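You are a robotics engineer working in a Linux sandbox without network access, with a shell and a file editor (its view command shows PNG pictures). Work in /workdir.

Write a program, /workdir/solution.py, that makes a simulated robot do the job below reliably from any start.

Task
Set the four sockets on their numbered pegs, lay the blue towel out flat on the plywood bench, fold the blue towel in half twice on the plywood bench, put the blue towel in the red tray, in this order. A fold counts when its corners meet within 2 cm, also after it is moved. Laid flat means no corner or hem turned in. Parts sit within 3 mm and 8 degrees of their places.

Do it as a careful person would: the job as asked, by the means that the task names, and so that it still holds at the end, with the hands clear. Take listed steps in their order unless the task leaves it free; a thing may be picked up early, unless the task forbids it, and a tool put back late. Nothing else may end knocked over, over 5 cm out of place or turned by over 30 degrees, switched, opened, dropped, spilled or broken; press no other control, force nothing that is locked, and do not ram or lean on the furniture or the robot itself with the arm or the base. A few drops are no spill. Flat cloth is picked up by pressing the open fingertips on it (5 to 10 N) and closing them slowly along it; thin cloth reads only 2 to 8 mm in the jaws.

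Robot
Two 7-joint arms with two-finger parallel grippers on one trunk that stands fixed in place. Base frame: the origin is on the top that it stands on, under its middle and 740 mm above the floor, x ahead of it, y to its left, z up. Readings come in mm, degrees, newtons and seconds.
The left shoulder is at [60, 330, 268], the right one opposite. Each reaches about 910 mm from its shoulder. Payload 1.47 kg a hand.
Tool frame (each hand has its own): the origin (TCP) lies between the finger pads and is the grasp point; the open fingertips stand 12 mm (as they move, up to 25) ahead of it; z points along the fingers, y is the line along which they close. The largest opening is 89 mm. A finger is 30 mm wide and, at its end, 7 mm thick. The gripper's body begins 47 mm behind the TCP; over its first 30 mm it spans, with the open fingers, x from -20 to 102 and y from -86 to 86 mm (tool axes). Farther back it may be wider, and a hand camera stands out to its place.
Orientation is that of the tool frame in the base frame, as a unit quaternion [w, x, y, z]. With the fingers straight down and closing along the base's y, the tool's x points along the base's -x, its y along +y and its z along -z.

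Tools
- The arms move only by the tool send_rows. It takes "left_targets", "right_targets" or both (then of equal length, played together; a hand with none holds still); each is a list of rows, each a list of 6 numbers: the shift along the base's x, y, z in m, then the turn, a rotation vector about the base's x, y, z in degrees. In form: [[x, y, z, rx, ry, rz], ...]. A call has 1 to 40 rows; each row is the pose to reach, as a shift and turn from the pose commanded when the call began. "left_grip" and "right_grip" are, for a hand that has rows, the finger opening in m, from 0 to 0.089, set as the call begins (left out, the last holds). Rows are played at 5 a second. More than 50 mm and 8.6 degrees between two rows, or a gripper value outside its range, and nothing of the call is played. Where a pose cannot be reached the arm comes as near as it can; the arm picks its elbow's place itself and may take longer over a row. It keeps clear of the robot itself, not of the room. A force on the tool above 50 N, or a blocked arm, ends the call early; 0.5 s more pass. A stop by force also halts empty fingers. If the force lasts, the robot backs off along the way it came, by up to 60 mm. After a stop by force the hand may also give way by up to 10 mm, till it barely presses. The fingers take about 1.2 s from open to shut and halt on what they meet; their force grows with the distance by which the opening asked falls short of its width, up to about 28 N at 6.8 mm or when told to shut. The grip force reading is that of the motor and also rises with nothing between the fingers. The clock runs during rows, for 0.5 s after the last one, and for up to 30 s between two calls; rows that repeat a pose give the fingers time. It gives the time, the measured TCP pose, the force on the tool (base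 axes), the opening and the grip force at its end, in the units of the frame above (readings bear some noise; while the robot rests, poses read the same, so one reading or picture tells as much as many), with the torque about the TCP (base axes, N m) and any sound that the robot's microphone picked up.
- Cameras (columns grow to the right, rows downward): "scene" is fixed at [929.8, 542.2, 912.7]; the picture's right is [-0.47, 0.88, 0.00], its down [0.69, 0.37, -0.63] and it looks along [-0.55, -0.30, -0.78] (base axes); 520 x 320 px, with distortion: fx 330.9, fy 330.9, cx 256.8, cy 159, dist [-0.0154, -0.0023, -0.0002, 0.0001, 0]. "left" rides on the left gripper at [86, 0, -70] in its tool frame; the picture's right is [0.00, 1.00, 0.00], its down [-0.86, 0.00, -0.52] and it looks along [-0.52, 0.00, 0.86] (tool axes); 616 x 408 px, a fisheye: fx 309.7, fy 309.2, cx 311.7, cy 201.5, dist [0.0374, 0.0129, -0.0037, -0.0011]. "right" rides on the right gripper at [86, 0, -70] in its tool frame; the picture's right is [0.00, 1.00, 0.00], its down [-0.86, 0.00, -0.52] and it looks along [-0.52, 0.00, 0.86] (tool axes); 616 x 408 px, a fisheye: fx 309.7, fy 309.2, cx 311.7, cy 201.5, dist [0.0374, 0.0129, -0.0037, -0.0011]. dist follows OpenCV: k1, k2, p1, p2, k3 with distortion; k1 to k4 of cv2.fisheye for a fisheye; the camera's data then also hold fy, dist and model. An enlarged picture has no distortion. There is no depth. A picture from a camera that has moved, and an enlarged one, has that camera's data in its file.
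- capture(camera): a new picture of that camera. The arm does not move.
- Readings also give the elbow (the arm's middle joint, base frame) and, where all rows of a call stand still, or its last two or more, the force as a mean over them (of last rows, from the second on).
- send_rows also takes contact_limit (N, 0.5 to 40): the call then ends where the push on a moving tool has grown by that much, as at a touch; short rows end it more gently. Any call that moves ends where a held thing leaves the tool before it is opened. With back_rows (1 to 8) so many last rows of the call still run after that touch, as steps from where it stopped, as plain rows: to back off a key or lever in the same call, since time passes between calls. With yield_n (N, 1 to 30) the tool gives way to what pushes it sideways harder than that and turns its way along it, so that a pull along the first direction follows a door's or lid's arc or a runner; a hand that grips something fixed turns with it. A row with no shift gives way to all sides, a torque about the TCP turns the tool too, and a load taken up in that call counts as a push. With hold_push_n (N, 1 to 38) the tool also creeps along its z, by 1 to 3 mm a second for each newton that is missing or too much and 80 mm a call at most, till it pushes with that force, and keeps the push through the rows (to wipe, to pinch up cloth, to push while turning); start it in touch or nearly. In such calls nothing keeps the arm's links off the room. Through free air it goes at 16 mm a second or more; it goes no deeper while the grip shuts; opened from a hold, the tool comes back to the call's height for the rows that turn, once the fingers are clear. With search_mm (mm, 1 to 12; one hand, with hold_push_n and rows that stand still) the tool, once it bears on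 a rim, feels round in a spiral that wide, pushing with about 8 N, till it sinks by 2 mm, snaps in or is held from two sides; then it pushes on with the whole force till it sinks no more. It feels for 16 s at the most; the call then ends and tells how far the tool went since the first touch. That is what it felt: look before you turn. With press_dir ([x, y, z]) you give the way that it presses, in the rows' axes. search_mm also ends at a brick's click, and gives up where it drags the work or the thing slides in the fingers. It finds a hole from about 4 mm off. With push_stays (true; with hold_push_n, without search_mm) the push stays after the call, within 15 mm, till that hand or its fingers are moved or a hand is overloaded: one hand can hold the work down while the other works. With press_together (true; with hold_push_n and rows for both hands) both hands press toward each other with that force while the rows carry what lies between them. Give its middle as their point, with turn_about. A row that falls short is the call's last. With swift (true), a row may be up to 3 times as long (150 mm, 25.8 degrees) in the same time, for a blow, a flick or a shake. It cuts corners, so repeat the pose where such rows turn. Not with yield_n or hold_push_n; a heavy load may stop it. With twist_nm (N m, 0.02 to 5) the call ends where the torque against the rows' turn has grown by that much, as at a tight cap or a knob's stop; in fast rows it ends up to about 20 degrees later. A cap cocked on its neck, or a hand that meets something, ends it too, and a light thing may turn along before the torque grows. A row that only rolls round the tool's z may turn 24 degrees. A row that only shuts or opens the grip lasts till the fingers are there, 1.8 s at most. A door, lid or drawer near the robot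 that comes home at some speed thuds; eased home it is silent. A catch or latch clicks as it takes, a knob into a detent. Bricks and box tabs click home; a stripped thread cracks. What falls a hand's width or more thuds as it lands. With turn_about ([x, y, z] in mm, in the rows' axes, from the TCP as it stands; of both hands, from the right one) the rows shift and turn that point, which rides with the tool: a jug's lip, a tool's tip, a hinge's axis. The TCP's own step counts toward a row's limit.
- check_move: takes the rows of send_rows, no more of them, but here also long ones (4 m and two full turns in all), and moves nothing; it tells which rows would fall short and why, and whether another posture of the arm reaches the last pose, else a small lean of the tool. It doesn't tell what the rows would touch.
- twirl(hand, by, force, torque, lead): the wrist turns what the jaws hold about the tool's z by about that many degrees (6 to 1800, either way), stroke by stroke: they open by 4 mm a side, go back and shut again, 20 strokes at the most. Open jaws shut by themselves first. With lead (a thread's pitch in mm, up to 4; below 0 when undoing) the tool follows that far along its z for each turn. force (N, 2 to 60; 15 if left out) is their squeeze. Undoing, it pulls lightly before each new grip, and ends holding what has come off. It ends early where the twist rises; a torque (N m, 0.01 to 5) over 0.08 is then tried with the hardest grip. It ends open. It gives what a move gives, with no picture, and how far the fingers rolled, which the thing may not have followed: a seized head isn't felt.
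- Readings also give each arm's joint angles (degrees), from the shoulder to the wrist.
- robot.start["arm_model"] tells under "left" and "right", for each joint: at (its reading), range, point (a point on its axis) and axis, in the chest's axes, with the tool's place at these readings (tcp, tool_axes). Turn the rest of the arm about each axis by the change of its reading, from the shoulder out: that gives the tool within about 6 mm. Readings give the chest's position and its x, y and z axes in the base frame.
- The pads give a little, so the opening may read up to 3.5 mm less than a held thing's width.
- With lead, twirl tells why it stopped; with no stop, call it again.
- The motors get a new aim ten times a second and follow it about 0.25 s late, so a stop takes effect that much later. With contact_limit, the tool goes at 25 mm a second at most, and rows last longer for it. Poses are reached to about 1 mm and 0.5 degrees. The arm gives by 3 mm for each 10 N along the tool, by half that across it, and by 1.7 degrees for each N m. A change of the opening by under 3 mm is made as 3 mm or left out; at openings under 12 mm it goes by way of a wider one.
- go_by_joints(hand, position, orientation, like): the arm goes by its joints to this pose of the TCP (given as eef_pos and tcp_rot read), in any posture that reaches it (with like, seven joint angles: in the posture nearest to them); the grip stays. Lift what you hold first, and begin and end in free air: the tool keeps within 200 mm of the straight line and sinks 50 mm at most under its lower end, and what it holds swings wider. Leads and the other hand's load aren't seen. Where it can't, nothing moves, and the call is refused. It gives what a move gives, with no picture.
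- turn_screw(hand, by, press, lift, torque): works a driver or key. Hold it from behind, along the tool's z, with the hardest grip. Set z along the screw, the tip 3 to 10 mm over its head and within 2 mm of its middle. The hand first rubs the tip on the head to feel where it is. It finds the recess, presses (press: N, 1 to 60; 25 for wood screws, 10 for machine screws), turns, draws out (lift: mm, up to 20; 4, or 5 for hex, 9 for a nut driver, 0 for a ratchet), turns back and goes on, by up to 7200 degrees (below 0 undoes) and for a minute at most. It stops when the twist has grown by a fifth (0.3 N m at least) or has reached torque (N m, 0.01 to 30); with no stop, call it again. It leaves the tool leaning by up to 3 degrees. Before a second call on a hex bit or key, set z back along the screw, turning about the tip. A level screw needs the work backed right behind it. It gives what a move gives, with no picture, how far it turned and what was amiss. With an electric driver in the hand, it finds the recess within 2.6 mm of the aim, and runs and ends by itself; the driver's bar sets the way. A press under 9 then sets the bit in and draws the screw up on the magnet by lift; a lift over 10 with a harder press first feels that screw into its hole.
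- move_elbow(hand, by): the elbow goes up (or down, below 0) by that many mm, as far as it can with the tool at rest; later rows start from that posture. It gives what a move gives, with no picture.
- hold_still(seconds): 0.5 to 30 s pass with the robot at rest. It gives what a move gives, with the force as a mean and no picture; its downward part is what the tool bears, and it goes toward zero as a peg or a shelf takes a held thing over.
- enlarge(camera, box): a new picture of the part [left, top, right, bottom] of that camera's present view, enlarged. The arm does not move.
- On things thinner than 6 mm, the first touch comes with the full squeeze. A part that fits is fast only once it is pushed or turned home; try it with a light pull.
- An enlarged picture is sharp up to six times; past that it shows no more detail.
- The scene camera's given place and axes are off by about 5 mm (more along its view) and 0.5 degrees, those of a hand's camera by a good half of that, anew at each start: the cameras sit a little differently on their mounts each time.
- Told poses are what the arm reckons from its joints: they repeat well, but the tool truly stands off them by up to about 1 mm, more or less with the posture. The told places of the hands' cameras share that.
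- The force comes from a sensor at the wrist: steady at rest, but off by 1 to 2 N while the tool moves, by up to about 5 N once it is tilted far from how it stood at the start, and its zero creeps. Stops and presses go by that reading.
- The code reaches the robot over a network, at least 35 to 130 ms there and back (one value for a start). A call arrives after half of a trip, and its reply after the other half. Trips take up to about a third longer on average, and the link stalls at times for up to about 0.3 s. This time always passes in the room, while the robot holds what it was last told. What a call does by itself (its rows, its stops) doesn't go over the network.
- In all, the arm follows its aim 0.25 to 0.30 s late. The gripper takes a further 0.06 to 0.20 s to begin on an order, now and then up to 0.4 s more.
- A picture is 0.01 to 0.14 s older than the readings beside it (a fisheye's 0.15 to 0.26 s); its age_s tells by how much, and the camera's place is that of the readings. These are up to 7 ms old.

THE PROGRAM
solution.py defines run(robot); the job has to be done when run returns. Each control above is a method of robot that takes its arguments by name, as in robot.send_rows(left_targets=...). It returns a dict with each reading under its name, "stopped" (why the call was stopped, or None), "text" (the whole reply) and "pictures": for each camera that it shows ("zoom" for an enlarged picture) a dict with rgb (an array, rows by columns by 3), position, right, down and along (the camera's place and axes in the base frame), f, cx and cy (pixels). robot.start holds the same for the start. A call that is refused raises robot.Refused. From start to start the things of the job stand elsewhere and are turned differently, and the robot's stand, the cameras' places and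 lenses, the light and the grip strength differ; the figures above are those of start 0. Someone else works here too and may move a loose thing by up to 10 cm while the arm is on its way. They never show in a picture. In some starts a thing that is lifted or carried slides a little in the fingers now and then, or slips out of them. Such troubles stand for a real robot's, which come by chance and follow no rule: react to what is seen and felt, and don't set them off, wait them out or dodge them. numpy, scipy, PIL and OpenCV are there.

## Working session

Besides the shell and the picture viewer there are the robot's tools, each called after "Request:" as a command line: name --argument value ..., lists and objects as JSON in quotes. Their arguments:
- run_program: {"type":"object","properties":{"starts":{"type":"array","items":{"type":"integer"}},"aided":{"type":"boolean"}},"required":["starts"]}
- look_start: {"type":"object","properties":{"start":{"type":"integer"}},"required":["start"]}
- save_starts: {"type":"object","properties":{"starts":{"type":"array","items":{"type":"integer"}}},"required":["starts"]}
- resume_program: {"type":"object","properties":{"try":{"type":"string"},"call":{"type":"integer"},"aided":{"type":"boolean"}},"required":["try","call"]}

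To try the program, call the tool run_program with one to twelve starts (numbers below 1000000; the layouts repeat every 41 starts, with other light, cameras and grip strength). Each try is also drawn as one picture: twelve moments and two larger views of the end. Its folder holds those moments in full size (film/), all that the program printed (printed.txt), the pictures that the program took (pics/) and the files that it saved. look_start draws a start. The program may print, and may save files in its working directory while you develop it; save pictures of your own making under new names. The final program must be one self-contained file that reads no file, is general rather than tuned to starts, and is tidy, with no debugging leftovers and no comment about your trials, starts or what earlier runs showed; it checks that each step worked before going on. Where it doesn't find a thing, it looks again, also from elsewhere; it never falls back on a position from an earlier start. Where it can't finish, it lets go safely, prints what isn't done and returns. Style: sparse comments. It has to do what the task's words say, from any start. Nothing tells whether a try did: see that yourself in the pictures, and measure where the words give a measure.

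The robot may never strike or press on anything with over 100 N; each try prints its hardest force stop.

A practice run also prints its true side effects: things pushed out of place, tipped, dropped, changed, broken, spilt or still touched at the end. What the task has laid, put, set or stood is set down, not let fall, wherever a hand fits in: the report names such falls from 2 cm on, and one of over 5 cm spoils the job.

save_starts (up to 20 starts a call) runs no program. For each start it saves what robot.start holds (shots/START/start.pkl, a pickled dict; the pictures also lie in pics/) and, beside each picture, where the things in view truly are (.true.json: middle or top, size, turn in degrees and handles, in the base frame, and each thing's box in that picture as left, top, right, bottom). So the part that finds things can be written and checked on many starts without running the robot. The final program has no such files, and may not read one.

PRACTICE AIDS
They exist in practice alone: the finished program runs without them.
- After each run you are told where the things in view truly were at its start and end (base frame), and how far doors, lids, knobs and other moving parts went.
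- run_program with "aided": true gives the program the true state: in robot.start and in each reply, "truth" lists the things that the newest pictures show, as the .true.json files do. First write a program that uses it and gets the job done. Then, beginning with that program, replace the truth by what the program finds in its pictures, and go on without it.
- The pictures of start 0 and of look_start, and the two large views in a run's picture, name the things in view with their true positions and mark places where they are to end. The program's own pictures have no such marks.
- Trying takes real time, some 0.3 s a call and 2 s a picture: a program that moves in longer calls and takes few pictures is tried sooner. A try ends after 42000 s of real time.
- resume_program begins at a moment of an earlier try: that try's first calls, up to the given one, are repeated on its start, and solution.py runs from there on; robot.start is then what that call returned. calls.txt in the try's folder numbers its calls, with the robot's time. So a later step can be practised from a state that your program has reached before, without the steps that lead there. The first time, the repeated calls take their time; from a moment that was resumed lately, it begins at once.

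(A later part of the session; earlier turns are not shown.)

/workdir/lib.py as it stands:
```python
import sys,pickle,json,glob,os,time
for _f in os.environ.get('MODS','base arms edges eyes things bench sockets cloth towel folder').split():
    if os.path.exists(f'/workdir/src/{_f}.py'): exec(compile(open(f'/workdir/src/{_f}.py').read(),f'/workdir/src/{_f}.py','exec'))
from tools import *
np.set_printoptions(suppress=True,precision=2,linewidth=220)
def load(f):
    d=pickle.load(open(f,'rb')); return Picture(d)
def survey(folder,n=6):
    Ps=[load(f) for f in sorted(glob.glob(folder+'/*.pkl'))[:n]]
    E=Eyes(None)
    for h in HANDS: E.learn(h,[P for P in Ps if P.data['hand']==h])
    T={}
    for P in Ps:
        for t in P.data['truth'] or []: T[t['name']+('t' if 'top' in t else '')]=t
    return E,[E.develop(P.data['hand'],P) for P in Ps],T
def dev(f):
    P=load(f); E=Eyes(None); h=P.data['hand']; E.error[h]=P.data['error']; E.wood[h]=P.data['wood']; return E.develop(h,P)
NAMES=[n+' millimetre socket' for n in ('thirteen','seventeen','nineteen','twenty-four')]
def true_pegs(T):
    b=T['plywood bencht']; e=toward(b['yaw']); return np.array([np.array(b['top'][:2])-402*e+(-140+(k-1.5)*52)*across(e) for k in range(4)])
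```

```bash
cd /workdir && cat src/sockets.py
```

```text
TRAVEL = 170.0
GRIP_Z = 36.0
PITCHES = (0, -12, -24, -34, 14)
# Where a hand stands (x, y, z, yaw) to see the bench; the right hand's is the mirror image.
VIEWS = ((330, 520, 400, -90), (480, 220, 360, 0), (330, 260, 400, 90))
MORE_VIEWS = ((420, 200, 260, -70), (300, 150, 230, 0), (520, 330, 300, 50), (240, 570, 260, 90))


class Worker:
    def __init__(self, robot):
        self.arms = Arms(robot)
        self.eyes = Eyes(self.arms)
        self.bench = Bench()
        self.done = []

    def side(self, hand):
        return 1 if hand == "left" else -1

    def go(self, hand, goal, grip=None):
        self.arms.withdraw(hand, 110)
        self.arms.move(hand, *self.arms.way(hand, goal, TRAVEL), grip=grip)

    def rest(self, hand):
        return pose((200, 620 * self.side(hand)), 300, 60 * self.side(hand))

    def park(self, hand):
        arms = self.arms
        if dist(arms.aim[hand], self.rest(hand)) > 5:
            try:
                self.go(hand, self.rest(hand))
            except Trouble:
                arms.unwind(hand)
                self.go(hand, self.rest(hand))

    def survey(self, views):
        arms, shots = self.arms, {h: [] for h in HANDS}
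        for x, y, z, yaw in views:
            ways = {}
            for hand in HANDS:
                xy = (x, y * self.side(hand))
                goal = pose(xy, z, yaw * self.side(hand), 12 * arms.outward(hand, xy))
                ways[hand] = [arms.here(hand, z=max(arms.aim[hand][2], 230)), goal]
            arms.attempt(ways, grips={h: OPEN for h in HANDS})
            for hand in HANDS:
                shots[hand].append(self.eyes.take(hand))
        for hand in HANDS:
            if hand not in self.eyes.error:
                self.eyes.learn(hand, shots[hand])
        return [self.eyes.develop(hand, shot) for hand in HANDS for shot in shots[hand]]


class SocketSetter:
    def __init__(self, worker):
        self.worker, self.arms, self.eyes, self.bench = worker, worker.arms, worker.eyes, worker.bench
        self.seated = set()
        self.busy = None
        self.spoilt, self.blind, self.missing = [], [], []

    def set_all(self):
        bench = self.bench
        pictures = self.worker.survey(VIEWS)
        bench.rail = Rail.spot(pictures)
        if bench.rail is None:
            pictures += self.worker.survey(MORE_VIEWS)
            bench.rail = Rail.spot(pictures)
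        if bench.rail is None:
            raise Trouble("the pegs were not found")
        bench.draw(pictures)
        self.pictures = pictures
        for k in range(4):
            for xy in bench.candidates(pictures, k)[:1]:
                bench.sockets[k] = Socket(k, at(xy, 0))
        self.measure_rail()
        order = sorted(range(4), key=lambda k: -dist(bench.sockets[k].foot[:2], bench.rail.middle) if k in bench.sockets else 0)
        for k in 12 * order:
            if k not in self.seated and self.missing.count(k) < 2:
                try:
                    self.step(k)
                except Trouble:
                    if self.busy:
                        self.arms.unwind(self.busy)
                    self.busy = None
        if len(self.seated) < 4:
            raise Trouble("not on its peg: socket " + ", ".join(str(SIZES[k]) for k in range(4) if k not in self.seated))

    def step(self, k):
        """Finds the socket and brings it one move nearer to its peg."""
        socket = self.locate(k)
        if socket is None:
            self.missing.append(k)
            return
        self.bench.sockets[k] = socket
        if self.sits(socket):
            self.seated.add(k)
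            return
        lying = socket.tilt > 45
        for moves in (self.standing_up, self.rolling_out) if lying else (self.onto_peg, self.passing_on):
            plan = self.choose(socket, moves(socket))
            if plan:
                self.transfer(socket, *plan, to_peg=moves == self.onto_peg)
                return
        raise Trouble("no way to take the socket")

    def sits(self, socket):
        return (dist(socket.foot[:2], self.bench.rail.peg(socket.k)) < 3.5 and socket.tilt < 5
                and abs(socket.foot[2] - RAIL_TOP) < 2.5)

    def use(self, hand):
        self.worker.park(other(hand))
        self.busy = hand

    def switching(self, hand):
        return 0.8 if self.busy == other(hand) else 0.0

    def look_from(self, xy, z, then=None, opening=OPEN):
        """Brings a hand over xy, best one that also reaches the next place."""
        arms, options = self.arms, []
        for hand in HANDS:
            onward = 0 if then is None else min(
                [9.0] + [arms.strain(hand, pitched(then, 48, arms.azimuth(hand, then), p)) for p in PITCHES])
            own = []
            for turn, pitch, back in itertools.product(range(-120, 121, 30), PITCHES[:4], (0, 40)):
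                yaw = arms.azimuth(hand, xy) + turn
                p = pitched(xy + back * toward(yaw), z, yaw, pitch)
                cost = min(arms.strain(hand, pitched(xy, GRIP_Z, yaw, pitch)), 20) + arms.strain(hand, p) / 4
                if cost < math.inf:
                    cost += onward + self.switching(hand) + self.crowding(p, opening) + back / 20
                    cost += 4 * self.bench.lookup(self.bench.cloth, xy + np.outer([20, 30, 40], toward(yaw))).mean()
                    cost += 8 * sum(dist(xy, old) < 30 and abs(wrap(yaw - was)) < 50 for old, was in self.blind)
                    own.append((cost + abs(yaw - arms.aim[hand][3]) / 400, hand, p))
            options += sorted(own, key=lambda o: o[0])[:6]
        for cost, hand, p in sorted(options, key=lambda o: o[0]):
            if cost < math.inf:
                self.use(hand)
                way = arms.way(hand, p, self.hop(hand, p))
                if arms.possible({hand: way}) and not arms.attempt({hand: way}, grips={hand: opening}):
                    return hand
        if options:
            raise Trouble("no way to the socket")
        return None

    def measure_rail(self):
        bench = self.bench
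        for k in (1.5, 0.5, 2.5):
            hand = self.look_from(bench.rail.peg(k), 190)
            if hand:
                picture = self.eyes.zoom(hand, at(bench.rail.middle, RAIL_TOP), 115)
                guess = Rail.spot([picture]) or bench.rail
                rail, matched = guess.refined(picture, range(4), (5, 3, 1.5, 0.8), (9, 9, 5, 1))
                if matched >= 4:
                    bench.rail = rail
                    return

    def locate(self, k):
        bench = self.bench
        last = bench.sockets[k].middle[:2] if k in bench.sockets else None

        def places():
            if last is not None:
                yield last
                hand = self.look_from(last, 280)
                if hand:
                    yield from bench.candidates([self.eyes.look(hand)], k)[:2]
            for views in (VIEWS[1:], MORE_VIEWS):
                self.busy = None
                yield from bench.candidates(self.worker.survey(views), k)[:3]

        for xy in places():
            for _ in range(3):
                hand = self.look_from(xy, 115, bench.rail.peg(k), 2 * RADII[k] + 14)
                if not hand:
                    break
                picture = self.eyes.zoom(hand, at(xy, 15), 48)
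                socket = Socket.find(picture, k, xy)
                if socket is None:
                    self.blind.append((xy, self.arms.aim[hand][3]))
                    if picture.sample(Grid(xy, 14, 2).points(), woody(picture).astype(np.float32)).mean() > 0.8:
                        break
                elif dist(socket.middle[:2], xy) < 22:
                    return socket
                else:
                    xy = socket.middle[:2]
        return None

    def crowding(self, p, opening, without=None):
        """A cost for coming near things; without bound where the hand would touch them."""
        points = p[:3] + tool_rot(p).apply(hand_points(opening))
        if (points[:, 2] - self.bench.height(points[:, :2], without, cloth=0)).min() < 1.5:
            return math.inf
        snug = (points[:, 2] < self.bench.height(points[:, :2], without, 9) + 8).mean()
        on_cloth = (points[:, 2] < 55 * self.bench.lookup(self.bench.cloth, points)).any()
        return 15 * snug + 3 * on_cloth + 6 * sum(dist(p, old) < 20 for old in self.spoilt)

    def yaws(self, hand, xy, yaw, period):
        easy = self.arms.easy_yaw(hand, xy, yaw, period)
        return [easy + n * period for n in range(-int(150 / period + 0.5), int(150 / period + 0.5) + 1)]

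    def onto_peg(self, socket):
        rail = self.bench.rail
        peg = rail.peg(socket.k)
        for hand, pitch in itertools.product(HANDS, PITCHES):
            z = GRIP_Z + abs(pitch) / 12
            for yaw in self.yaws(hand, socket.foot, socket.yaw(), 15):
                ends = self.yaws(hand, peg, yaw + rail.yaw - socket.yaw(), 90)
                yield (hand, pitched(socket.foot, socket.foot[2] + z, yaw, pitch), 2 * socket.radius, 14,
                       [pitched(peg, RAIL_TOP + z, end, pitch) for end in ends])

    def passing_on(self, socket):
        """To a place that the other hand reaches as well."""
        places = self.bench.clearing(socket.k, np.array([300.0, 0.0]))
        for hand, pitch in itertools.product(HANDS, PITCHES + (-40, 28)):
            z = GRIP_Z + abs(pitch) / 12
            for yaw, spare in itertools.product(self.yaws(hand, socket.foot, 0, 15), (14, 6)):
                yield (hand, pitched(socket.foot, socket.foot[2] + z, yaw, pitch), 2 * socket.radius, spare,
                       [pitched(xy, z, self.arms.azimuth(hand, xy), pitch) for xy in places[:3]])

    def standing_up(self, socket):
        """Taken aslant by its sides and swung through a quarter turn."""
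        floor = max(0, socket.middle[2] - socket.radius)
        for hand, (turn, pitch, after) in itertools.product(HANDS, ((0, -30, 60), (180, 60, -30))):
            afar = self.arms.shoulder[hand][:2] + 470 * self.arms.outward(hand, socket.middle)
            places = self.bench.clearing(socket.k, socket.middle[:2])[:3] + self.bench.clearing(socket.k, afar)[:4]
            z = floor + 3 + 24 * math.cos(math.radians(pitch)) + 15 * abs(math.sin(math.radians(pitch)))
            yaw = self.arms.easy_yaw(hand, socket.middle, heading(socket.axis) + turn)
            grasp = pitched(socket.foot + 33 * socket.axis, z, yaw, pitch)
            ends = [pitched(xy + math.copysign(z - socket.middle[2], turn - 1) * toward(end), 33, end, after)
                    for xy in places for end in self.yaws(hand, xy, 0, 45)]
            yield hand, grasp, 2 * socket.radius, 14, ends

    def rolling_out(self, socket):
        """Taken from above by its sides or its ends and laid where it can be stood up."""
        places = self.bench.clearing(socket.k, socket.middle[:2] + [40, 0])
        floor = max(0, socket.middle[2] - socket.radius)
        for hand, turn, pitch in itertools.product(HANDS, (0, 90, 180, 270), (0, -15)):
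            yaw = self.arms.easy_yaw(hand, socket.middle, heading(socket.axis) + turn)
            for shift, spare in itertools.product((0, -7, 7, -13, 13) + (() if turn % 180 else (-21, 21)), (12, 6)):
                xy = socket.middle[:2] + (shift - 24 * math.sin(math.radians(pitch))) * toward(yaw)
                z = 27.5 + abs(pitch) / 5
                ends = [pitched(p, z, self.arms.easy_yaw(hand, p, self.arms.azimuth(hand, p) + turn + a), pitch)
                        for p in places[:4] if dist(p, xy) > 30 for a in (-60, 0, 60)]
                yield hand, pitched(xy, floor + z, yaw, pitch), LENGTH if turn % 180 else 2 * socket.radius, spare, ends

    def carry_way(self, socket, hand, grasp, end, width, over):
        """From the grasp to just over the end, no higher than it takes to clear what stands between."""
        arms, rot = self.arms, tool_rot(grasp)
        skin = [socket.foot + d * socket.axis + socket.rot.apply(at(socket.radius * toward(a), 0))
                for a in range(0, 360, 30) for d in (0, LENGTH / 2, LENGTH)]
        points = np.r_[hand_points(width), rot.inv().apply(skin - grasp[:3])]
        level = arms.way(hand, end, 999, grasp)[:-1]
        path = level[:1]
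        for a, b in zip(level, level[1:]):
            legs = math.ceil(max(dist(a[:2], b[:2]) / 30, (abs(b[3] - a[3]) + dist(a[4:], b[4:])) / 8.3, 1))
            path += list(np.linspace(a, b, 3 * legs + 1)[1:])
        heights = []
        for p in path:
            spots, margin = tool_rot(p).apply(points), min(8, 2 + min(dist(p[:2], q[:2]) for q in (grasp, end)) / 3)
            heights.append(10 + (self.bench.height(p[:2] + spots[:, :2], socket.k, margin) - spots[:, 2]).max())
        heights = ndimage.maximum_filter1d(heights, 7)[::3]
        heights[0], heights[-1] = max(heights[0], grasp[2] + 8), max(heights[-1], end[2] + over)
        heights = np.minimum(np.maximum.accumulate(heights), np.maximum.accumulate(heights[::-1])[::-1])
        return [raised(p, z - p[2]) for p, z in zip(path[::3], heights)] + [raised(end, over)]

    def choose(self, socket, moves):
        arms, options, known = self.arms, [], {}

        def cost(hand, p, opening):
            key = (hand, opening, *np.round(p, 1))
            if key not in known:
                known[key] = arms.strain(hand, p)
                if known[key] < math.inf:
                    known[key] += self.crowding(p, opening, socket.k)
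            return known[key]

        for hand, grasp, width, spare, ends in moves:
            first = cost(hand, grasp, width + spare) + self.switching(hand) + abs(grasp[3] - arms.aim[hand][3]) / 400
            first += 6 / spare + dist(grasp[:2], socket.middle[:2]) / 20
            for end in ends if first < math.inf else ():
                total = first + cost(hand, end, width + 8) + abs(end[3] - grasp[3]) / 300 + dist(end[:2], grasp[:2]) / 400
                if total < math.inf:
                    options.append((total, hand, grasp, width, spare, end))
        refused = set()
        for _, hand, grasp, width, spare, end in sorted(options, key=lambda o: o[0]):
            keys = (hand, *np.round(grasp)), (hand, *np.round(end))
            if len(refused) > 24:
                break
            if refused.isdisjoint(keys):
                self.use(hand)
                way = arms.way(hand, grasp, self.hop(hand, grasp)) + [raised(grasp, z) for z in (6, 12, 20)]
                if not arms.possible({hand: way}):
                    refused.add(keys[0])
                elif not arms.possible({hand: way + self.carry_way(socket, hand, grasp, end, width, 20) + [end]}):
                    refused.add(keys[1])
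                else:
                    return hand, grasp, width, spare, end
        return None

    def hop(self, hand, goal):
        return 115 if dist(self.arms.aim[hand][:2], goal[:2]) < 60 else TRAVEL

    def transfer(self, socket, hand, grasp, width, spare, end, to_peg):
        arms, k = self.arms, socket.k
        peg = self.bench.rail.peg(k)
        self.spoilt.append(grasp)
        arms.move(hand, *arms.way(hand, raised(grasp, 30), self.hop(hand, grasp)), grip=width + spare)
        if not arms.attempt({hand: [grasp]}, contact_limit=8) or arms.pos(hand)[2] < grasp[2] + 3:
            arms.grip(hand, 0)
        if abs(arms.width(hand) - width) < 3:
            grasp = arms.aim[hand]
            try:
                arms.follow({hand: self.carry_way(socket, hand, grasp, end, width, 40 if to_peg else 8)}, speed=150)
                if to_peg:
                    self.insert(self.moved(socket, grasp, arms.aim[hand]), hand)
                else:
                    self.set_down(hand, end)
            except Trouble:
                if arms.width(hand) > width - 4:
                    self.put_back(self.moved(socket, grasp, arms.aim[hand]), hand, grasp, width)
            socket = self.moved(socket, grasp, arms.aim[hand])
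            self.bench.sockets[k] = socket if arms.width(hand) > width - 4 else Socket(k, at(socket.middle, 0))
        arms.grip(hand, max(arms.width(hand), width) + 8)
        arms.withdraw(hand, 115)
        if to_peg and dist(socket.foot[:2], peg) < 8:
            picture = self.eyes.zoom(hand, at(peg, 30), 40)
            seen, mark = Socket(k, at(peg, RAIL_TOP)).fitted(picture, (2.5, 1.2, 0.6), (3, 3, 2), (2, 2, 0.01))
            if mark > 0.55 and self.sits(seen):
                self.bench.sockets[k] = seen
                self.seated.add(k)

    def moved(self, socket, old, new):
        return socket.carried(tool_rot(new) * tool_rot(old).inv(), old[:3], new[:3])

    def set_down(self, hand, end):
        self.arms.attempt({hand: [raised(end, -4)]}, contact_limit=3)

    def put_back(self, socket, hand, place, width):
        arms = self.arms
        if dist(arms.aim[hand][:2], place[:2]) > 5:
            arms.attempt({hand: self.carry_way(socket, hand, arms.aim[hand], place, width, 8)}, speed=150)
        self.set_down(hand, arms.here(hand, z=place[2]))

    def held(self, socket, hand, picture):
        """Its pose in the fingers, where it may have slid or tipped."""
        rot, tcp = self.arms.rot(hand), self.arms.pos(hand)
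        jaws = rot.apply([0, 1, 0])
        socket = Socket(socket.k, socket.foot - ((socket.foot - tcp) @ jaws) * jaws, socket.rot)
        best, mark = socket.refined(picture, (1.5, 0.8, 0.5), (0.8, 0.8, 0.5), (0.7, 0.7, 0.01))
        patches = [m[2] for m in marks(picture, socket.k, socket.foot[2] + 10) if dist(m[0], socket.foot[:2]) < 30]
        for tip, drop in itertools.product((0, -7, 7, -15, 15, -25, 25), (0, 6, 12)) if patches else ():
            if mark > 0.8:
                break
            guess = socket.carried(Rotation.from_rotvec(tip * jaws, degrees=True), socket.middle, socket.middle - drop * UP)
            guess = guess.band_match(picture, max(patches, key=len))[0]
            guess, score = guess.refined(picture, (3, 1.5, 0.8, 0.5), (4, 4, 4), (5, 5, 0.01))
            if score > mark + 0.03:
                best, mark = guess, score
        return best if mark > 0.5 else socket

    def insert(self, socket, hand):
        arms, bench, k = self.arms, self.bench, socket.k
        over = arms.aim[hand]
        for _ in range(2):
            picture = self.eyes.zoom(hand, (socket.middle + at(bench.rail.peg(k), RAIL_TOP)) / 2, 55)
            socket = self.held(socket, hand, picture)
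            bare = [j for j in range(4) if j not in self.seated]
            rail, matched = bench.rail.refined(picture, bare, (2.5, 1.2, 0.6), (3, 3, 0.4, 0.7))
            if matched:
                bench.rail = rail
            upright = Rotation.align_vectors([UP], [socket.axis])[0]
            spin = wrap(bench.rail.yaw - heading((upright * socket.rot).apply([1, 0, 0])), 90)
            turn = Rotation.from_euler("z", spin, degrees=True) * upright
            now = arms.aim[hand]
            home = at(bench.rail.peg(k), RAIL_TOP + bench.rail.lift) + turn.apply(now[:3] - socket.foot)
            home = pose_of(home, turn * tool_rot(now), now[3])
            arms.move(hand, raised(home, 36), raised(home, 18), speed=80)
            arms.attempt({hand: [raised(home, -4)]}, contact_limit=12)
            if arms.pos(hand)[2] > home[2] + 2 and arms.width(hand) > 15:
                arms.send({hand: [arms.aim[hand]] * 3}, hold_push_n=14, search_mm=4, press_dir=[0, 0, -1])
            if arms.pos(hand)[2] < home[2] + 2.5 or arms.width(hand) < 15:
                return
            arms.move(hand, arms.here(hand, z=over[2]), over, speed=80)
            socket = self.moved(socket, now, over)
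        raise Trouble("the socket does not go on")
```

```bash
cd /workdir && cat src/dbg.py src/dbg2.py exp/e30.py exp/full.py exp/e38.py tmp/v.py b.sh; sed -n 1,60p exp/e36.py; ls runs | tail -30; nproc
```

```text
import pickle, time
np.set_printoptions(suppress=True, precision=1, linewidth=250)
_n = [0]
_log = open("log.txt", "a")
def log(*a):
    print(*a, file=_log, flush=True)
def keep(name, obj):
    _n[0] += 1
    if isinstance(obj, Picture):
        obj = obj.data
    pickle.dump(obj, open(f"{_n[0]:03d}_{name}.pkl", "wb"))
def truth(A, word):
    return [t for t in A.now.get("truth", []) if word in t["name"]]
def brief(A, hand, tag=""):
    log(tag, hand[0], "t", A.now["t"], A.pos(hand), A.aim[hand][3:].round(), "F", A.force(hand), "w", A.width(hand), A.now[hand+"_grip_force"], "q", A.joints(hand).round().astype(int), "ez", A.now[hand+"_elbow"][2])
def towel_truth(A, tag=""):
    for t in truth(A, "towel"):
        log(tag, "towel", np.array(t["own_corners"]).astype(int).tolist(), t["lies_open"], t["top_z"])
def snap(A, centre=(380, 120, 50), half=330, name="s"):
    if not hasattr(A, "scene0"):
        A.scene0 = Picture(A.robot.start["pictures"]["scene"]) if "scene" in A.robot.start.get("pictures", {}) else Picture(A.robot.capture(camera="scene")["pictures"]["scene"])
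    p = A.scene0
    uv = p.project(np.array(centre, float)); r = half * p.f[0] / dist(centre, p.pos)
    z = A.note(A.robot.enlarge(camera="scene", box=[int(k) for k in (max(0, uv[0]-r), max(0, uv[1]-r), min(p.w, uv[0]+r), min(p.h, uv[1]+r))]))
    towel_truth(A, name)
    return z
def corners(A):
    return np.array(truth(A, "towel")[0]["own_corners"])
def bench_xy(A, u, v):
    b = [t for t in A.robot.start["truth"] if "bench" in t["name"]][0]
    e = toward(b["yaw"])
    return np.array(b["top"][:2]) + u*e + v*across(e)
_take = Eyes.take
def _keep_take(self, hand, box=None):
    P = _take(self, hand, box); A = self.arms
    keep(hand + ("_zoom" if box else ""), dict(P.data, truth=A.now.get("truth"), tcp=A.pos(hand), aim=A.aim[hand].copy(), hand=hand, width=A.width(hand), t=A.now["t"], error=self.error.get(hand), wood=self.wood.get(hand)))
    return P
Eyes.take = _keep_take
def _fmt(v):
    if isinstance(v, Socket): return f"S{v.k}({v.foot.round(1)} tilt {v.tilt:.1f} yaw {v.yaw():.1f})"
    if isinstance(v, Rail): return f"Rail({v.middle.round(1)} {v.yaw:.1f} {v.lift:.1f})"
    if isinstance(v, (Picture,)): return "P"
    if isinstance(v, np.ndarray): return str(v.round(1)) if v.size < 13 else "arr"
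    if isinstance(v, (list, tuple)): return "(" + ", ".join(_fmt(x) for x in v[:8]) + ")"
    if isinstance(v, dict): return "{" + ", ".join(f"{k}: {_fmt(x)}" for k, x in v.items()) + "}"
    if isinstance(v, float): return f"{v:.2f}"
    return str(v)[:110] if isinstance(v, (str, int, bool, np.generic, type(None))) else type(v).__name__
_A = []
def trace(cls, *names, args=True):
    for name in names:
        def wrap_(f, name=name):
            def g(*a, **k):
                t0 = time.process_time()
                r = f(*a, **k)
                log(f"[{_A[0].now['t'] if _A else 0} #{_n[0]} cpu{time.process_time()-t0:.1f}] {name}", _fmt(a[1:]) if args else "", "->", _fmt(r))
                return r
            return g
        f = cls.__dict__[name]
        setattr(cls, name, staticmethod(wrap_(f.__func__)) if isinstance(f, staticmethod) else wrap_(f))
_init = Arms.__init__
def _init2(self, robot):
    _A.append(self); _init(self, robot)
    self.robot = _Spy(robot)
_why = [""]
class _Spy:
    def __init__(self, robot): self._r = robot
    def __getattr__(self, k): return getattr(self._r, k)
    def check_move(self, **k):
        r = self._r.check_move(**k); t = r["text"]; _why[0] = t[t.find("(") + 1:][:70].replace("\n", " "); return r
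Arms.__init__ = _init2
_send = Arms.send
def _send2(self, tracks, grips=None, **o):
    r = _send(self, tracks, grips, **o)
    if r or o or grips:
        for h in tracks: brief(self, h, f"   {'HALT ' + r[:150] if r else ''} {grips or ''} {o or ''}")
    for h in tracks:
        if self.now[h + "_elbow"][2] < 330: log("LOW ELBOW", h, self.now[h + "_elbow"], self.joints(h))
    return r
Arms.send = _send2
_possible = Arms.possible
def _possible2(self, ways):
    r = _possible(self, ways)
    if not r: log("   impossible", {h: _fmt(w[-1]) for h, w in ways.items()}, _why[0])
    return r
Arms.possible = _possible2
trace(SocketSetter, "choose", "held", "look_from", "locate")
trace(Socket, "find"); trace(Rail, "refined", args=False)
def gaps(A, tag=""):
    if not truth(A, "towel"): return
    C = corners(A); log(tag, "T", C.astype(int).tolist(), truth(A, "towel")[0]["lies_open"], truth(A, "towel")[0]["top_z"], "01,23,03,12,02,13:", [round(dist(C[i], C[j])) for i, j in ((0, 1), (2, 3), (0, 3), (1, 2), (0, 2), (1, 3))])
_f0 = _fmt
def _fmt(v):
    if isinstance(v, Tip): return f"Tip({v.xy.round()} a{v.angle:.0f} f{v.flaw:.0f})"
    if isinstance(v, Sheet): return f"Sheet(area {v.area / 1314:.1f} box {dist(*v.box[:2]):.0f}x{dist(*v.box[1:3]):.0f} hid {len(v.hidden)} {' '.join(_fmt(t)[3:] for t in v.tips)})"
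    if isinstance(v, Hem): return f"Hem({v.tip.xy.round()} {heading(v.along):.0f} free {v.free:.0f} reach {v.reach:.0f})"
    if isinstance(v, Tray): return f"Tray({v.middle.round()} {v.yaw} {v.sure})"
    return _f0(v)
_look = TowelFolder.look
def _look2(self):
    s = _look(self); log(f"[{self.arms.now['t']} #{_n[0]}] LOOK", _fmt(s), "misfit", [round(s.misfit(*d)) for d in ((450, 292), (292, 225), (225, 146))]); gaps(self.arms); return s
TowelFolder.look = _look2
_tray = Tray.__init__
def _tray2(self, *a):
    _tray(self, *a); log("TRAY", _fmt(self), [(t["top"], t["yaw"]) for t in truth(_A[0], "tray") if "top" in t])
Tray.__init__ = _tray2
SNAP = [True]
def _snapper(cls, name, z=80):
    f = cls.__dict__[name]
    def g(self, *a, **k):
        r = f(self, *a, **k)
        if SNAP[0]: snap(self.arms, (*self.centre, z), 380)
        return r
    setattr(cls, name, g)
trace(ClothHands, "lay", "take", "hoist", args=False); _snapper(ClothHands, "hoist", 130)
def start_towel(robot):
    W = Worker(robot); B = W.bench; F = TowelFolder(W)
    for h in HANDS: W.arms.withdraw(h, 120)
    sv = W.survey
    def survey(views):
        P = sv(views)
        if B.rail is None:
            b = [t for t in W.arms.now["truth"] if "bench" in t["name"]][0]; e = toward(b["yaw"])
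            B.rail = Rail(np.array(b["top"][:2]) - 402 * e - 140 * across(e), b["yaw"] + 90)
            B.sockets = {k: Socket(k, at(B.rail.peg(k), 12)) for k in range(4)}
        return P
    W.survey = survey
    F.begin()
    return F
trace(TowelFolder, "best_hem", args=False); trace(Sheet, "long_hems", args=False)
def raw(A, hand, half=45, point=None):
    rot = A.rot(hand); q = rot.inv().apply((tips_of(A.aim[hand]) if point is None else point) - A.pos(hand)) - CAMERA_AT
    c = CAMERA_AXES @ q; r = math.hypot(*c[:2]); uv = c[:2] / r * math.atan2(r, c[2]) * 312 + [310, 202]; k = min(200, max(52, half * 310 / np.linalg.norm(q)))
    uv = np.clip(uv, k, [616 - k, 408 - k])
    if A.moving: A.wait(0.5)
    A.note(A.robot.enlarge(camera=hand, box=[int(v) for v in (uv[0] - k, uv[1] - k, uv[0] + k, uv[1] + k)]))
def quick(robot):
    W = Worker(robot); H = ClothHands(W); return W.arms, H
def _step(cls, *names):
    for name in names:
        def w(f, name=name):
            def g(self, *a, **k):
                log(f"[{self.arms.now['t']} #{_n[0]}] STEP {name}")
                try:
                    return f(self, *a, **k)
                except Trouble as e:
                    log(f"[{self.arms.now['t']} #{_n[0]}] TROUBLE in {name}: {e}"); raise
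            return g
        setattr(cls, name, w(cls.__dict__[name]))
_step(TowelFolder, "gather", "spread", "fold", "stow"); _step(ClothHands, "pat")
def _watch(cls, *names):
    for name in names:
        def w(f, name=name):
            def g(self, *a, **k):
                try:
                    return f(self, *a, **k)
                except Trouble as e:
                    log(f"[{self.arms.now['t']} #{_n[0]}] TROUBLE in {name}: {e}"); raise
            return g
        setattr(cls, name, w(cls.__dict__[name]))
_watch(TowelFolder, "look"); _watch(SocketSetter, "step")
_look3 = TowelFolder.look
def _look4(self):
    if self.arms.now["t"] > TMAX: raise SystemError("late")
    return _look3(self)
TowelFolder.look = _look4
TMAX = 900
def run(robot):
    W = Worker(robot)
    try:
        SocketSetter(W).set_all()
        log(f"[{W.arms.now['t']} #{_n[0]}] STEP sockets done")
        TowelFolder(W).do_all()
        log("STEP DONE")
    except (Trouble, SystemError) as e:
        log("TROUBLE end", e); print("TROUBLE", e)
    log("END", W.arms.now["t"])
def mom(A, h, tag): log("   ", tag, h[0], A.pos(h), "F", A.force(h), "M", np.array(A.now[h + "_moment"]) * 100, "w", A.width(h))
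def scoop3(A, h, p, n, O):
    A.move(h, raised(p, 14)); A.attempt({h: [raised(p, -5)]}, contact_limit=4); mom(A, h, "touch")
    p = raised(A.aim[h], -PRESS); A.move(h, p)
    for o in (*np.linspace(O, 12, 6)[1:], 0):
        A.send({h: [raised(shifted(p, (O - max(o, 6)) / 2 * n), fingertip(o) - fingertip(O))]}, {h: o})
    log("RES width", A.width(h))
    for k in range(2):
        if A.width(h) > 5.8: A.grip(h, 20); A.grip(h, 0); log("RES reclosed", A.width(h))
def rel(A, tag, o, n, e):
    if truth(A, "towel"): log("RES", tag, [np.r_[(c[:2] - o) @ n, (c[:2] - o) @ e, c[2]].round().astype(int).tolist() for c in corners(A)], "max", round(spatial.distance.pdist(corners(A)).max()))
def run(robot):
    F = start_towel(robot); A = F.arms; H = F.hands; SNAP[0] = False
    s = F.look(); C = s.corners(); T0 = corners(A)[:, :2]
    O = BITE + MARGIN; opts = []
    if dist(C[:2].mean(0), T0.mean(0)) > 100: C = C[::-1]       # 0, 1: open side
    for i, j, i2, j2 in ((0, 3, 1, 2), (1, 2, 0, 3)):
        n = unit(C[i2] + C[j2] - C[i] - C[j]); e = across(n); e *= np.sign(e @ (C[j] - C[i]))
        edge = s.nearest(C[i] + SIDE * e); far = s.nearest(edge + 292 * n)
        sp = Spot(edge + (BITE - O / 2) * n, heading(n), lambda seen, edge=edge, n=n: seen.nearest(edge) + (BITE - O / 2) * n, layers=4, thinnest=1); sp.opening = O
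        sp.info = n, e, (far - edge) @ n, C[i2]
        for h in HANDS:
            for cost, p in H.pinches(h, sp):
                if abs(p[4:]).sum() < 1: opts.append((cost + H.toil(h, shifted(p, 255 * n)) + toward(p[3]) @ e * -2 + END * i, h, p, sp))
    for cost, h, p, sp in sorted(opts, key=lambda o: o[0]):
        F.worker.park(other(h))
        if H.approach({h: (p, sp)}): break
    n, e, span, o = sp.info; o = min(T0, key=lambda t: dist(t, o))
    p = shifted(p, sp.update(H.glance(h, p)) - sp.xy) + np.r_[0, 0, 0, 0, TILT * n]; A.move(h, H.hover(p)); scoop3(A, h, p, n, O)
    start = A.aim[h].copy(); T = tips_of(start)[:2]; raw(A, h, 120)
    D = (span - 2 * BITE + EXTRA) * n
    def st(u, z, lean, more=0): return on_tips(T + u * D + more * n, z, start[3], -lean * n)
    A.move(h, st(0.08, 35, 0), st(0.26, 72, 0), st(0.5, 85, LEAN / 2), speed=110); raw(A, h, 150); rel(A, "top", o, n, e)
    A.move(h, st(0.74, 70, LEAN), st(0.92, 35, LEAN), st(1, ZEND + LEAN / 5, LEAN), speed=110); raw(A, h, 150); rel(A, "down", o, n, e)
    A.grip(h, GAP); raw(A, h, 150); rel(A, "open", o, n, e)
    A.move(h, st(1, ZS + LEAN / 5, LEAN, GAP / 2 + BITE - 12), speed=50); raw(A, h, 150); rel(A, "swept", o, n, e)
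    if PAT:
        A.move(h, st(1, ZS, 0, GAP / 2 + BITE - 12), speed=50); A.attempt({h: [raised(A.aim[h], -14)]}, contact_limit=6)
    A.move(h, raised(A.aim[h], 80), speed=100); raw(A, h, 150, at(tips_of(A.aim[h]), 0)); rel(A, "end", o, n, e)
    F.creases = [n, n]; F.look()
BITE, MARGIN, SIDE, TILT, PRESS, END = 42, 13, 100, 3, 2, 0
EXTRA, LEAN, ZEND, GAP, ZS, PAT = 6, 0, 9, 28, 8, 1
#!/bin/bash
cd /workdir; ./mk.sh src/base.py src/arms.py src/edges.py src/eyes.py src/things.py src/bench.py src/sockets.py "$@"
def square(sheet, xy, n, e):
    """corner near xy whose sides run along n and e"""
    local = (sheet.line - xy) @ np.array([n, e]).T
    near = abs(local).max(1) < 60
    return xy + n * local[near & (abs(local[:, 1] - 24) < 14), 0].min() + e * local[near & (abs(local[:, 0] - 28) < 18), 1].min()
def mom(A, h, tag): log("   ", tag, h[0], A.pos(h), "F", A.force(h), "M", np.array(A.now[h + "_moment"]) * 100, "w", A.width(h))
def scoop3(A, P, n, O):
    for h in P:
        A.move(h, raised(P[h], 14)); A.attempt({h: [raised(P[h], -5)]}, contact_limit=4); mom(A, h, "touch")
        P[h] = raised(A.aim[h], -PRESS)
    A.follow({h: [P[h]] for h in P})
    for h in P: mom(A, h, "press")
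    for o in (*np.linspace(O, 12, 6)[1:], 0):
        A.send({h: [raised(shifted(P[h], (O - max(o, 6)) / 2 * n), fingertip(o) - fingertip(O))] for h in P}, {h: o for h in P})
        pass
    for k in range(2):
        jam = [h for h in P if A.width(h) > 5.8]
        if jam: A.grip(jam, 20); A.grip(jam, 0); log("reclosed", [A.width(h) for h in jam])
def run(robot):
    F = start_towel(robot); A = F.arms; H = F.hands; SNAP[0] = False
    s = F.look(); C = s.corners(); T0 = corners(A)[:, :2]
    O = BITE + MARGIN; opts = []
    for i, j, i2, j2 in ((0, 3, 1, 2), (1, 2, 0, 3)):
        n = unit(C[i2] + C[j2] - C[i] - C[j]); e = across(n); e *= np.sign(e @ (C[j] - C[i]))
        def spot(c, c2, d, n=n):
            off = (BITE - O / 2) * n + (SIDE if min(dist(c, t) for t in T0) < 50 else SIDE2) * d; c = square(s, c, n, d)
            sp = Spot(c + off, heading(n), lambda seen: square(seen, c, n, d) + off, layers=4, thinnest=1.0); sp.opening = O
            sp.span = square(s, c2, -n, d) - c; sp.n = n; sp.c = c; sp.off = off
            return sp
        for cost, g in H.pairings(spot(C[i], C[i2], e), spot(C[j], C[j2], -e)):
            if all(abs(p[4:]).sum() < 1 for p, _ in g.values()):
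                opts.append((cost + sum(H.toil(h, shifted(p, 255 * n)) for h, (p, sp) in g.items()), g))
    opts = sorted((o for o in opts if o[0] < 1e9), key=lambda o: o[0]); log("opts", [round(o[0], 1) for o in opts])
    for _, g in opts:
        if H.approach(g): break
    P = {}
    for h, (p, sp) in g.items():
        xy = sp.update(H.glance(h, p)); n = sp.n
        log("RES corner", h, (xy - sp.off).round(1), "overhead", sp.c.round(1), "true rel (n,e)", [((t - xy + sp.off) @ np.array([n, across(n)]).T).round() for t in T0 if dist(t, xy) < 60], "span", sp.span @ np.array([n, across(n)]).T)
        P[h] = shifted(p, xy - sp.xy) + np.r_[0, 0, 0, 0, TILT * n]
    A.follow({h: [H.hover(P[h])] for h in HANDS})
    scoop3(A, P, n, O)
    start = {h: A.aim[h].copy() for h in HANDS}; T = {h: tips_of(start[h])[:2] for h in HANDS}
    for h in HANDS: raw(A, h)
    side = np.mean([g[h][1].span for h in HANDS], 0) @ across(n) * across(n)
    D = {h: (g[h][1].span @ n - 2 * BITE + EXTRA) * n + side for h in HANDS}
    def st(u, z, lean, more=0): return {h: [on_tips(T[h] + u * D[h] + more * n, z, start[h][3], -lean * n)] for h in HANDS}
    for u, z, lean in ((0.08, 35, 0), (0.26, 72, 0), (0.5, 85, LEAN / 2), (0.74, 70, LEAN), (0.92, 35, LEAN), (1, ZEND, LEAN)):
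        A.follow(st(u, z, lean), speed=110)
        if u in (0.5, 1):
            if u == 1:
                for h in HANDS: raw(A, h, 60)
            gaps(A, f"RES u{u}")
    H.holding = set(); A.grip(HANDS, GAP)
    for h in HANDS: raw(A, h, 60)
    A.follow(st(1, ZS, LEAN, GAP / 2 + BITE - 9), speed=50)
    for h in HANDS: raw(A, h, 60)
    gaps(A, "RES swept")
    if PAT:
        A.follow(st(1, ZS, 0, GAP / 2 + BITE - 9), speed=50)
045_start17
046_start17
047_start17
048_start17
049_start17
050_start17
051_start0
051_start1
051_start12
051_start13
051_start17
051_start2
051_start21
051_start26
051_start3
051_start38
051_start6
051_start7
052_start0
053_start0
054_start0
055_start0
056_start0
057_start0
058_start0
059_start0
060_start0
061_start0
062_start0
063_start0
2
```

```bash
cd /workdir && cat sum.py looks.py tmp/gl.py lg.sh z.sh; ls runs/062_start0 runs/036_start0 runs/051_start0 | head -120; python3 sum.py 051 | cut -c1-420
```

```text
import sys,re,glob
# sum.py run-prefix : one line per run of the steps and looks
for d in sorted(sum((glob.glob(f'runs/{a}*') for a in sys.argv[1:]),[])):
    out=[]; L=open(d+'/log.txt').read().split('\n')
    for i,l in enumerate(L):
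        m=re.search(r'#(\d+)\] LOOK Sheet\(area ([\d.]+).*misfit \[(\d+), (\d+), (\d+)\]',l)
        if m:
            g=re.search(r'\]\] ([\d.]+) ([\d.]+) 01.*\[(.*)\]',L[i+1]); mis=min(map(int,m.groups()[2:]))
            gs=[int(x) for x in g.group(3).split(',')] if g else []
            out.append(f"#{m.group(1)}:{float(m.group(2)):.0f}%"+(f"/m{mis}" if mis<30 else "")+(f"/g{[x for x in gs if x<70]}".replace(' ','') if mis<22 and any(x<70 for x in gs) else ""))
        elif 'STEP' in l:
            s=l.split('STEP ')[1]
            if not out or out[-1]!=s: out.append(s if 'sockets' not in s else 'S@'+l[1:].split('.')[0])
        elif 'TROUBLE' in l: out.append('!'+l.split('TROUBLE')[1].split(':',1)[-1].strip().replace('the towel','T')[:48]+'!')
        elif l.startswith('END'): out.append(l)
    print(d[5:], ' '.join(out)); print()
import sys,re,os
from lib import *
# looks.py run... : top-down rectified views at every LOOK
ims=[];lab=[]
for d in sys.argv[2:]:
    d,_,sel=d.partition(':'); d=d if d.startswith('runs') else 'runs/'+d.replace('_','_start')
    for n in (sel.split(',') if sel else re.findall(r'#(\d+)\] LOOK',open(d+'/log.txt').read())):
        P=dev(glob.glob(f'{d}/{int(n):03d}_*.pkl')[0]); t=[t for t in P.data['truth'] or [] if 'towel' in t['name']]
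        m=np.argwhere(clothy(P)[:240]&(P.light[:240,:,2]>70))[:,::-1]
        c=np.mean(t[0]['own_corners'],0)[:2] if t else P.on_plane(np.median(m,0),0)[:2]
        H=float(os.environ.get('H',310)); G=Grid(c,H,H/248); im=bgr(P.sample(G.points(2),P.rgb))
        for k,q in enumerate(t[0]['own_corners'] if t else []):
            u=G.cells(q).round().astype(int); cv2.circle(im,tuple(u.tolist()),3,(0,255,255),1)
        im=np.ascontiguousarray(im[::-1])
        for k,q in enumerate(t[0]['own_corners'] if t else []):
            u=G.cells(q).round().astype(int); cv2.putText(im,str(k),(int(u[0])+6,int(im.shape[0]-u[1])),0,0.6,(0,255,255),1)
        ims.append(im); lab.append(d.split('_start')[1]+' #'+n)
cols=int(sys.argv[1]); mont(ims,'tmp/m.png',cols,min(400,1600//cols),lab)
import sys; sys.path.insert(0,'/workdir')
from lib import *
ims=[];lab=[]
for spec in sys.argv[2:]:
    d,_,sel=spec.partition(':'); d='runs/'+d.replace('_','_start')
    for n in sel.split(','):
        P=dev(glob.glob(f'{d}/{int(n):03d}_*.pkl')[0]); t=[t for t in P.data['truth'] or [] if 'towel' in t['name']]
        H=130; G=Grid(P.data['tcp'][:2],H,H/150); im=bgr(P.sample(G.points(2),P.rgb))
        im=np.ascontiguousarray(im[::-1])
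        for k,q in enumerate(t[0]['own_corners'] if t else []):
            u=G.cells(q).round().astype(int); u=(int(u[0]),int(im.shape[0]-u[1])); cv2.circle(im,u,3,(0,255,255),1); cv2.putText(im,f"{k} z{q[2]:.0f}",(u[0]+6,u[1]),0,0.5,(0,255,255),1)
        ims.append(im); lab.append(d.split('_start')[1]+' #'+n)
cols=int(sys.argv[1]); mont(ims,'tmp/m.png',cols,1600//cols,lab)
#!/bin/bash
# compact log of the newest (or given) run
cd /workdir; d=${1:-$(ls -d runs/* | tail -1)}
grep -v "^s towel" $d/log.txt | sed -E 's/HALT stopped in row [0-9]+ \((left|right) hand\): the force on the tool changed.*\{.contact_limit.: [0-9.]+\}/TOUCH/; s/ q \[.*//; s/, .press_dir.: \[0, 0, -1\]//; s/01,23,03,12,02,13://; s/ +/ /g' | grep -E "${G:-.}" | uniq | cut -c1-${W:-170} | tail -${TAIL:-40}
#!/bin/bash
# z.sh cols size : zooms of the newest run
cd /workdir; d=${3:-$(ls -d runs/* | tail -1)}; ./lg.sh $d; python3 tools.py tmp/m.png $1 $2 $(ls $d/pics/*zoom.png) ${LAST:+$(ls $d/pics/*.png | tail -1)}
runs/036_start0:
001_left.pkl
002_right.pkl
003_left.pkl
004_right.pkl
005_left.pkl
006_right.pkl
007_left.pkl
008_left.pkl
009_right.pkl
010_right.pkl
011_left.pkl
012_left.pkl
013_left_zoom.pkl
014_m.pkl
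015_left_zoom.pkl
016_m.pkl
calls.txt
film.png
log.txt
printed.txt
solution.py

runs/051_start0:
001_left.pkl
002_right.pkl
003_left.pkl
004_right.pkl
005_left.pkl
006_right.pkl
007_right_zoom.pkl
008_left_zoom.pkl
009_left_zoom.pkl
010_left_zoom.pkl
011_right_zoom.pkl
012_right_zoom.pkl
013_right_zoom.pkl
014_right_zoom.pkl
015_right_zoom.pkl
016_right_zoom.pkl
017_right_zoom.pkl
018_right_zoom.pkl
019_right_zoom.pkl
020_left.pkl
021_right.pkl
022_left.pkl
023_right.pkl
024_left.pkl
025_right.pkl
026_left.pkl
027_right.pkl
028_left.pkl
029_left.pkl
030_left.pkl
031_right.pkl
032_left.pkl
033_left.pkl
034_left.pkl
035_left.pkl
036_right.pkl
037_right.pkl
038_right.pkl
039_left.pkl
040_left.pkl
041_left.pkl
042_left.pkl
043_left.pkl
044_left.pkl
045_left.pkl
046_left.pkl
047_left.pkl
048_right.pkl
049_right.pkl
050_right.pkl
051_right.pkl
052_right.pkl
053_right.pkl
054_right.pkl
055_right.pkl
056_right.pkl
057_right.pkl
058_right.pkl
059_right.pkl
060_right.pkl
061_right.pkl
062_right.pkl
063_right.pkl
064_right.pkl
065_right.pkl
066_right.pkl
067_left.pkl
068_right.pkl
069_right.pkl
070_left.pkl
071_left.pkl
072_left.pkl
073_left.pkl
074_right.pkl
075_left.pkl
076_right.pkl
077_left.pkl
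078_left.pkl
079_left.pkl
080_right.pkl
081_left.pkl
082_right.pkl
083_left.pkl
084_left.pkl
calls.txt
film.png
log.txt
printed.txt
solution.py

runs/062_start0:
001_left.pkl
002_right.pkl
003_left.pkl
004_right.pkl
005_left.pkl
051_start0 S@125 #26:28% gather #30:63% spread #33:96%/m12 pat #34:96%/m11 fold #37:50%/m5/g[3,9] fold #40:26%/m8/g[2,30,5,33,33,5] stow #44:26% gather !a move was cut short: stopped in row 6 (left han! #47:15% gather !T does not lie as expected! #49:15% gather !T does not lie as expected! #51:15% gather !T does not lie as expected! #53:15% gather !T does not lie as expected! #55:15% gather !T does not lie as expecte

051_start1 S@108 #26:24% gather #30:56% spread #33:56% spread #36:50% gather !T is out of reach! #39:17% gather !T is not in sight! #42:20% gather #46:50% gather !a move was cut short: left hand out of reach, ap! #50:20% gather #54:28% gather #58:50% gather #62:55% spread #65:58% spread !the pinch is empty! #68:58% spread !T slipped! !end late! END 916.1

051_start12 S@160 #29:26% gather #33:48% gather !the pinch is empty! #35:49% gather !the pinch is empty! #37:50% gather !the pinch is empty! #39:51% gather !the pinch is empty! #41:51% gather !a move was cut short: stopped in row 8 (right ha! #46:19% gather !T is out of reach! #50:14% gather !the fingers met nothing! #52:14% gather !the fingers met nothing! #54:14% gather !the fingers met nothing! #56:14% gather !the

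051_start13 S@140 #32:25% gather #36:58% spread #39:74% spread #42:76% spread #45:79% spread #48:80% spread #51:83% spread #54:81% spread #57:82% spread #60:82% spread #63:83% spread #66:81% spread #69:79% spread #72:82% spread !end late! END 941.9

051_start17 S@184 #34:24% gather #38:38% gather #42:61% spread #45:74% spread #48:82% spread #51:82% spread #54:80% spread #57:81% spread #60:82% spread #63:82% spread #66:83% spread #69:82% spread #72:82% spread !end late! END 946.6

051_start2 !no way to the socket! !no way to the socket! !no way to the socket! S@173 #34:26% gather #38:64% spread #41:90% spread #44:93% spread !T is out of reach! #45:93% spread !T is out of reach! #46:93% spread !T is out of reach! #47:93% spread !T is out of reach! #48:93% spread !T is out of reach! #49:93% spread !T is out of reach! #50:93% spread !T is out of reach! #51:93% spread !T is out of reach! #52:93% s

051_start21 !no way to the socket! !no way to the socket! !no way to the socket! !no way to the socket! !no way to the socket! S@325 #52:25% gather #56:34% gather #60:58% spread #63:81% spread #66:80% spread #69:78% spread !T slipped! #72:32% gather !the pinch is empty! #76:21% gather !the pinch is empty! #78:22% gather !T slipped! #80:22% gather !end late! END 927.2

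051_start26 S@124 #29:24% gather #33:64% spread #36:94% spread #39:96% spread #42:94% spread #45:96% spread !the pinch is empty! #48:95% spread #51:92% spread #54:87% spread #57:78% spread #60:85% spread !the pinch is empty! #63:85% spread #66:79% spread #69:96%/m22 spread !end late! END 900.6

051_start3 S@125 #28:24% gather #32:50% gather !the pinch is empty! #34:51% gather !the pinch is empty! #36:52% gather !the pinch is empty! #38:53% gather !the pinch is empty! #40:53% spread #43:53% spread #46:95%/m22 spread #49:97%/m15 spread #52:98%/m12 pat #53:98%/m12 fold #56:51%/m5/g[14,4] fold #60:34% gather !T is out of reach! #64:22% gather #68:56% spread #71:95% spread !end late! END 941.2

051_start38 S@134 #29:26% gather !a move was cut short: left hand out of reach, ap! #31:26% gather !a move was cut short: left hand out of reach, ap! #33:26% gather !a move was cut short: left hand out of reach, ap! #35:26% gather !a move was cut short: left hand out of reach, ap! #37:26% gather #42:56% spread #45:58% gather #49:53% gather !the pinch is empty! #53:22% gather #57:60% spread #60:54% spread !T does not 

051_start6 S@110 #26:24% gather #30:49% gather #34:63% spread #37:67% spread #40:71% spread #43:68% spread #46:75% spread #49:77% spread #52:77% spread #55:80% spread #58:86% spread #61:78% spread #64:82% spread #67:84% spread !a move was cut short: stopped in row 3 (right ha! !end late! END 929.9

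051_start7 S@159 #28:25% gather #32:66% spread #35:93% spread !the pinch is empty! #38:94% spread #41:90% spread #44:87% spread #47:83% spread #50:88% spread #53:89% spread !the pinch is empty! #56:89% spread #59:89% spread #62:90% spread #65:95% spread !end late! END 917.1
```

```bash
cd /workdir && H=300 python3 looks.py 5 051_13:36,39,42,45,48 051_17:42,45,48,51,54 051_7:32,35,38,41,44 051_26:33,36,39,42,45
```

```text
(no output)
```

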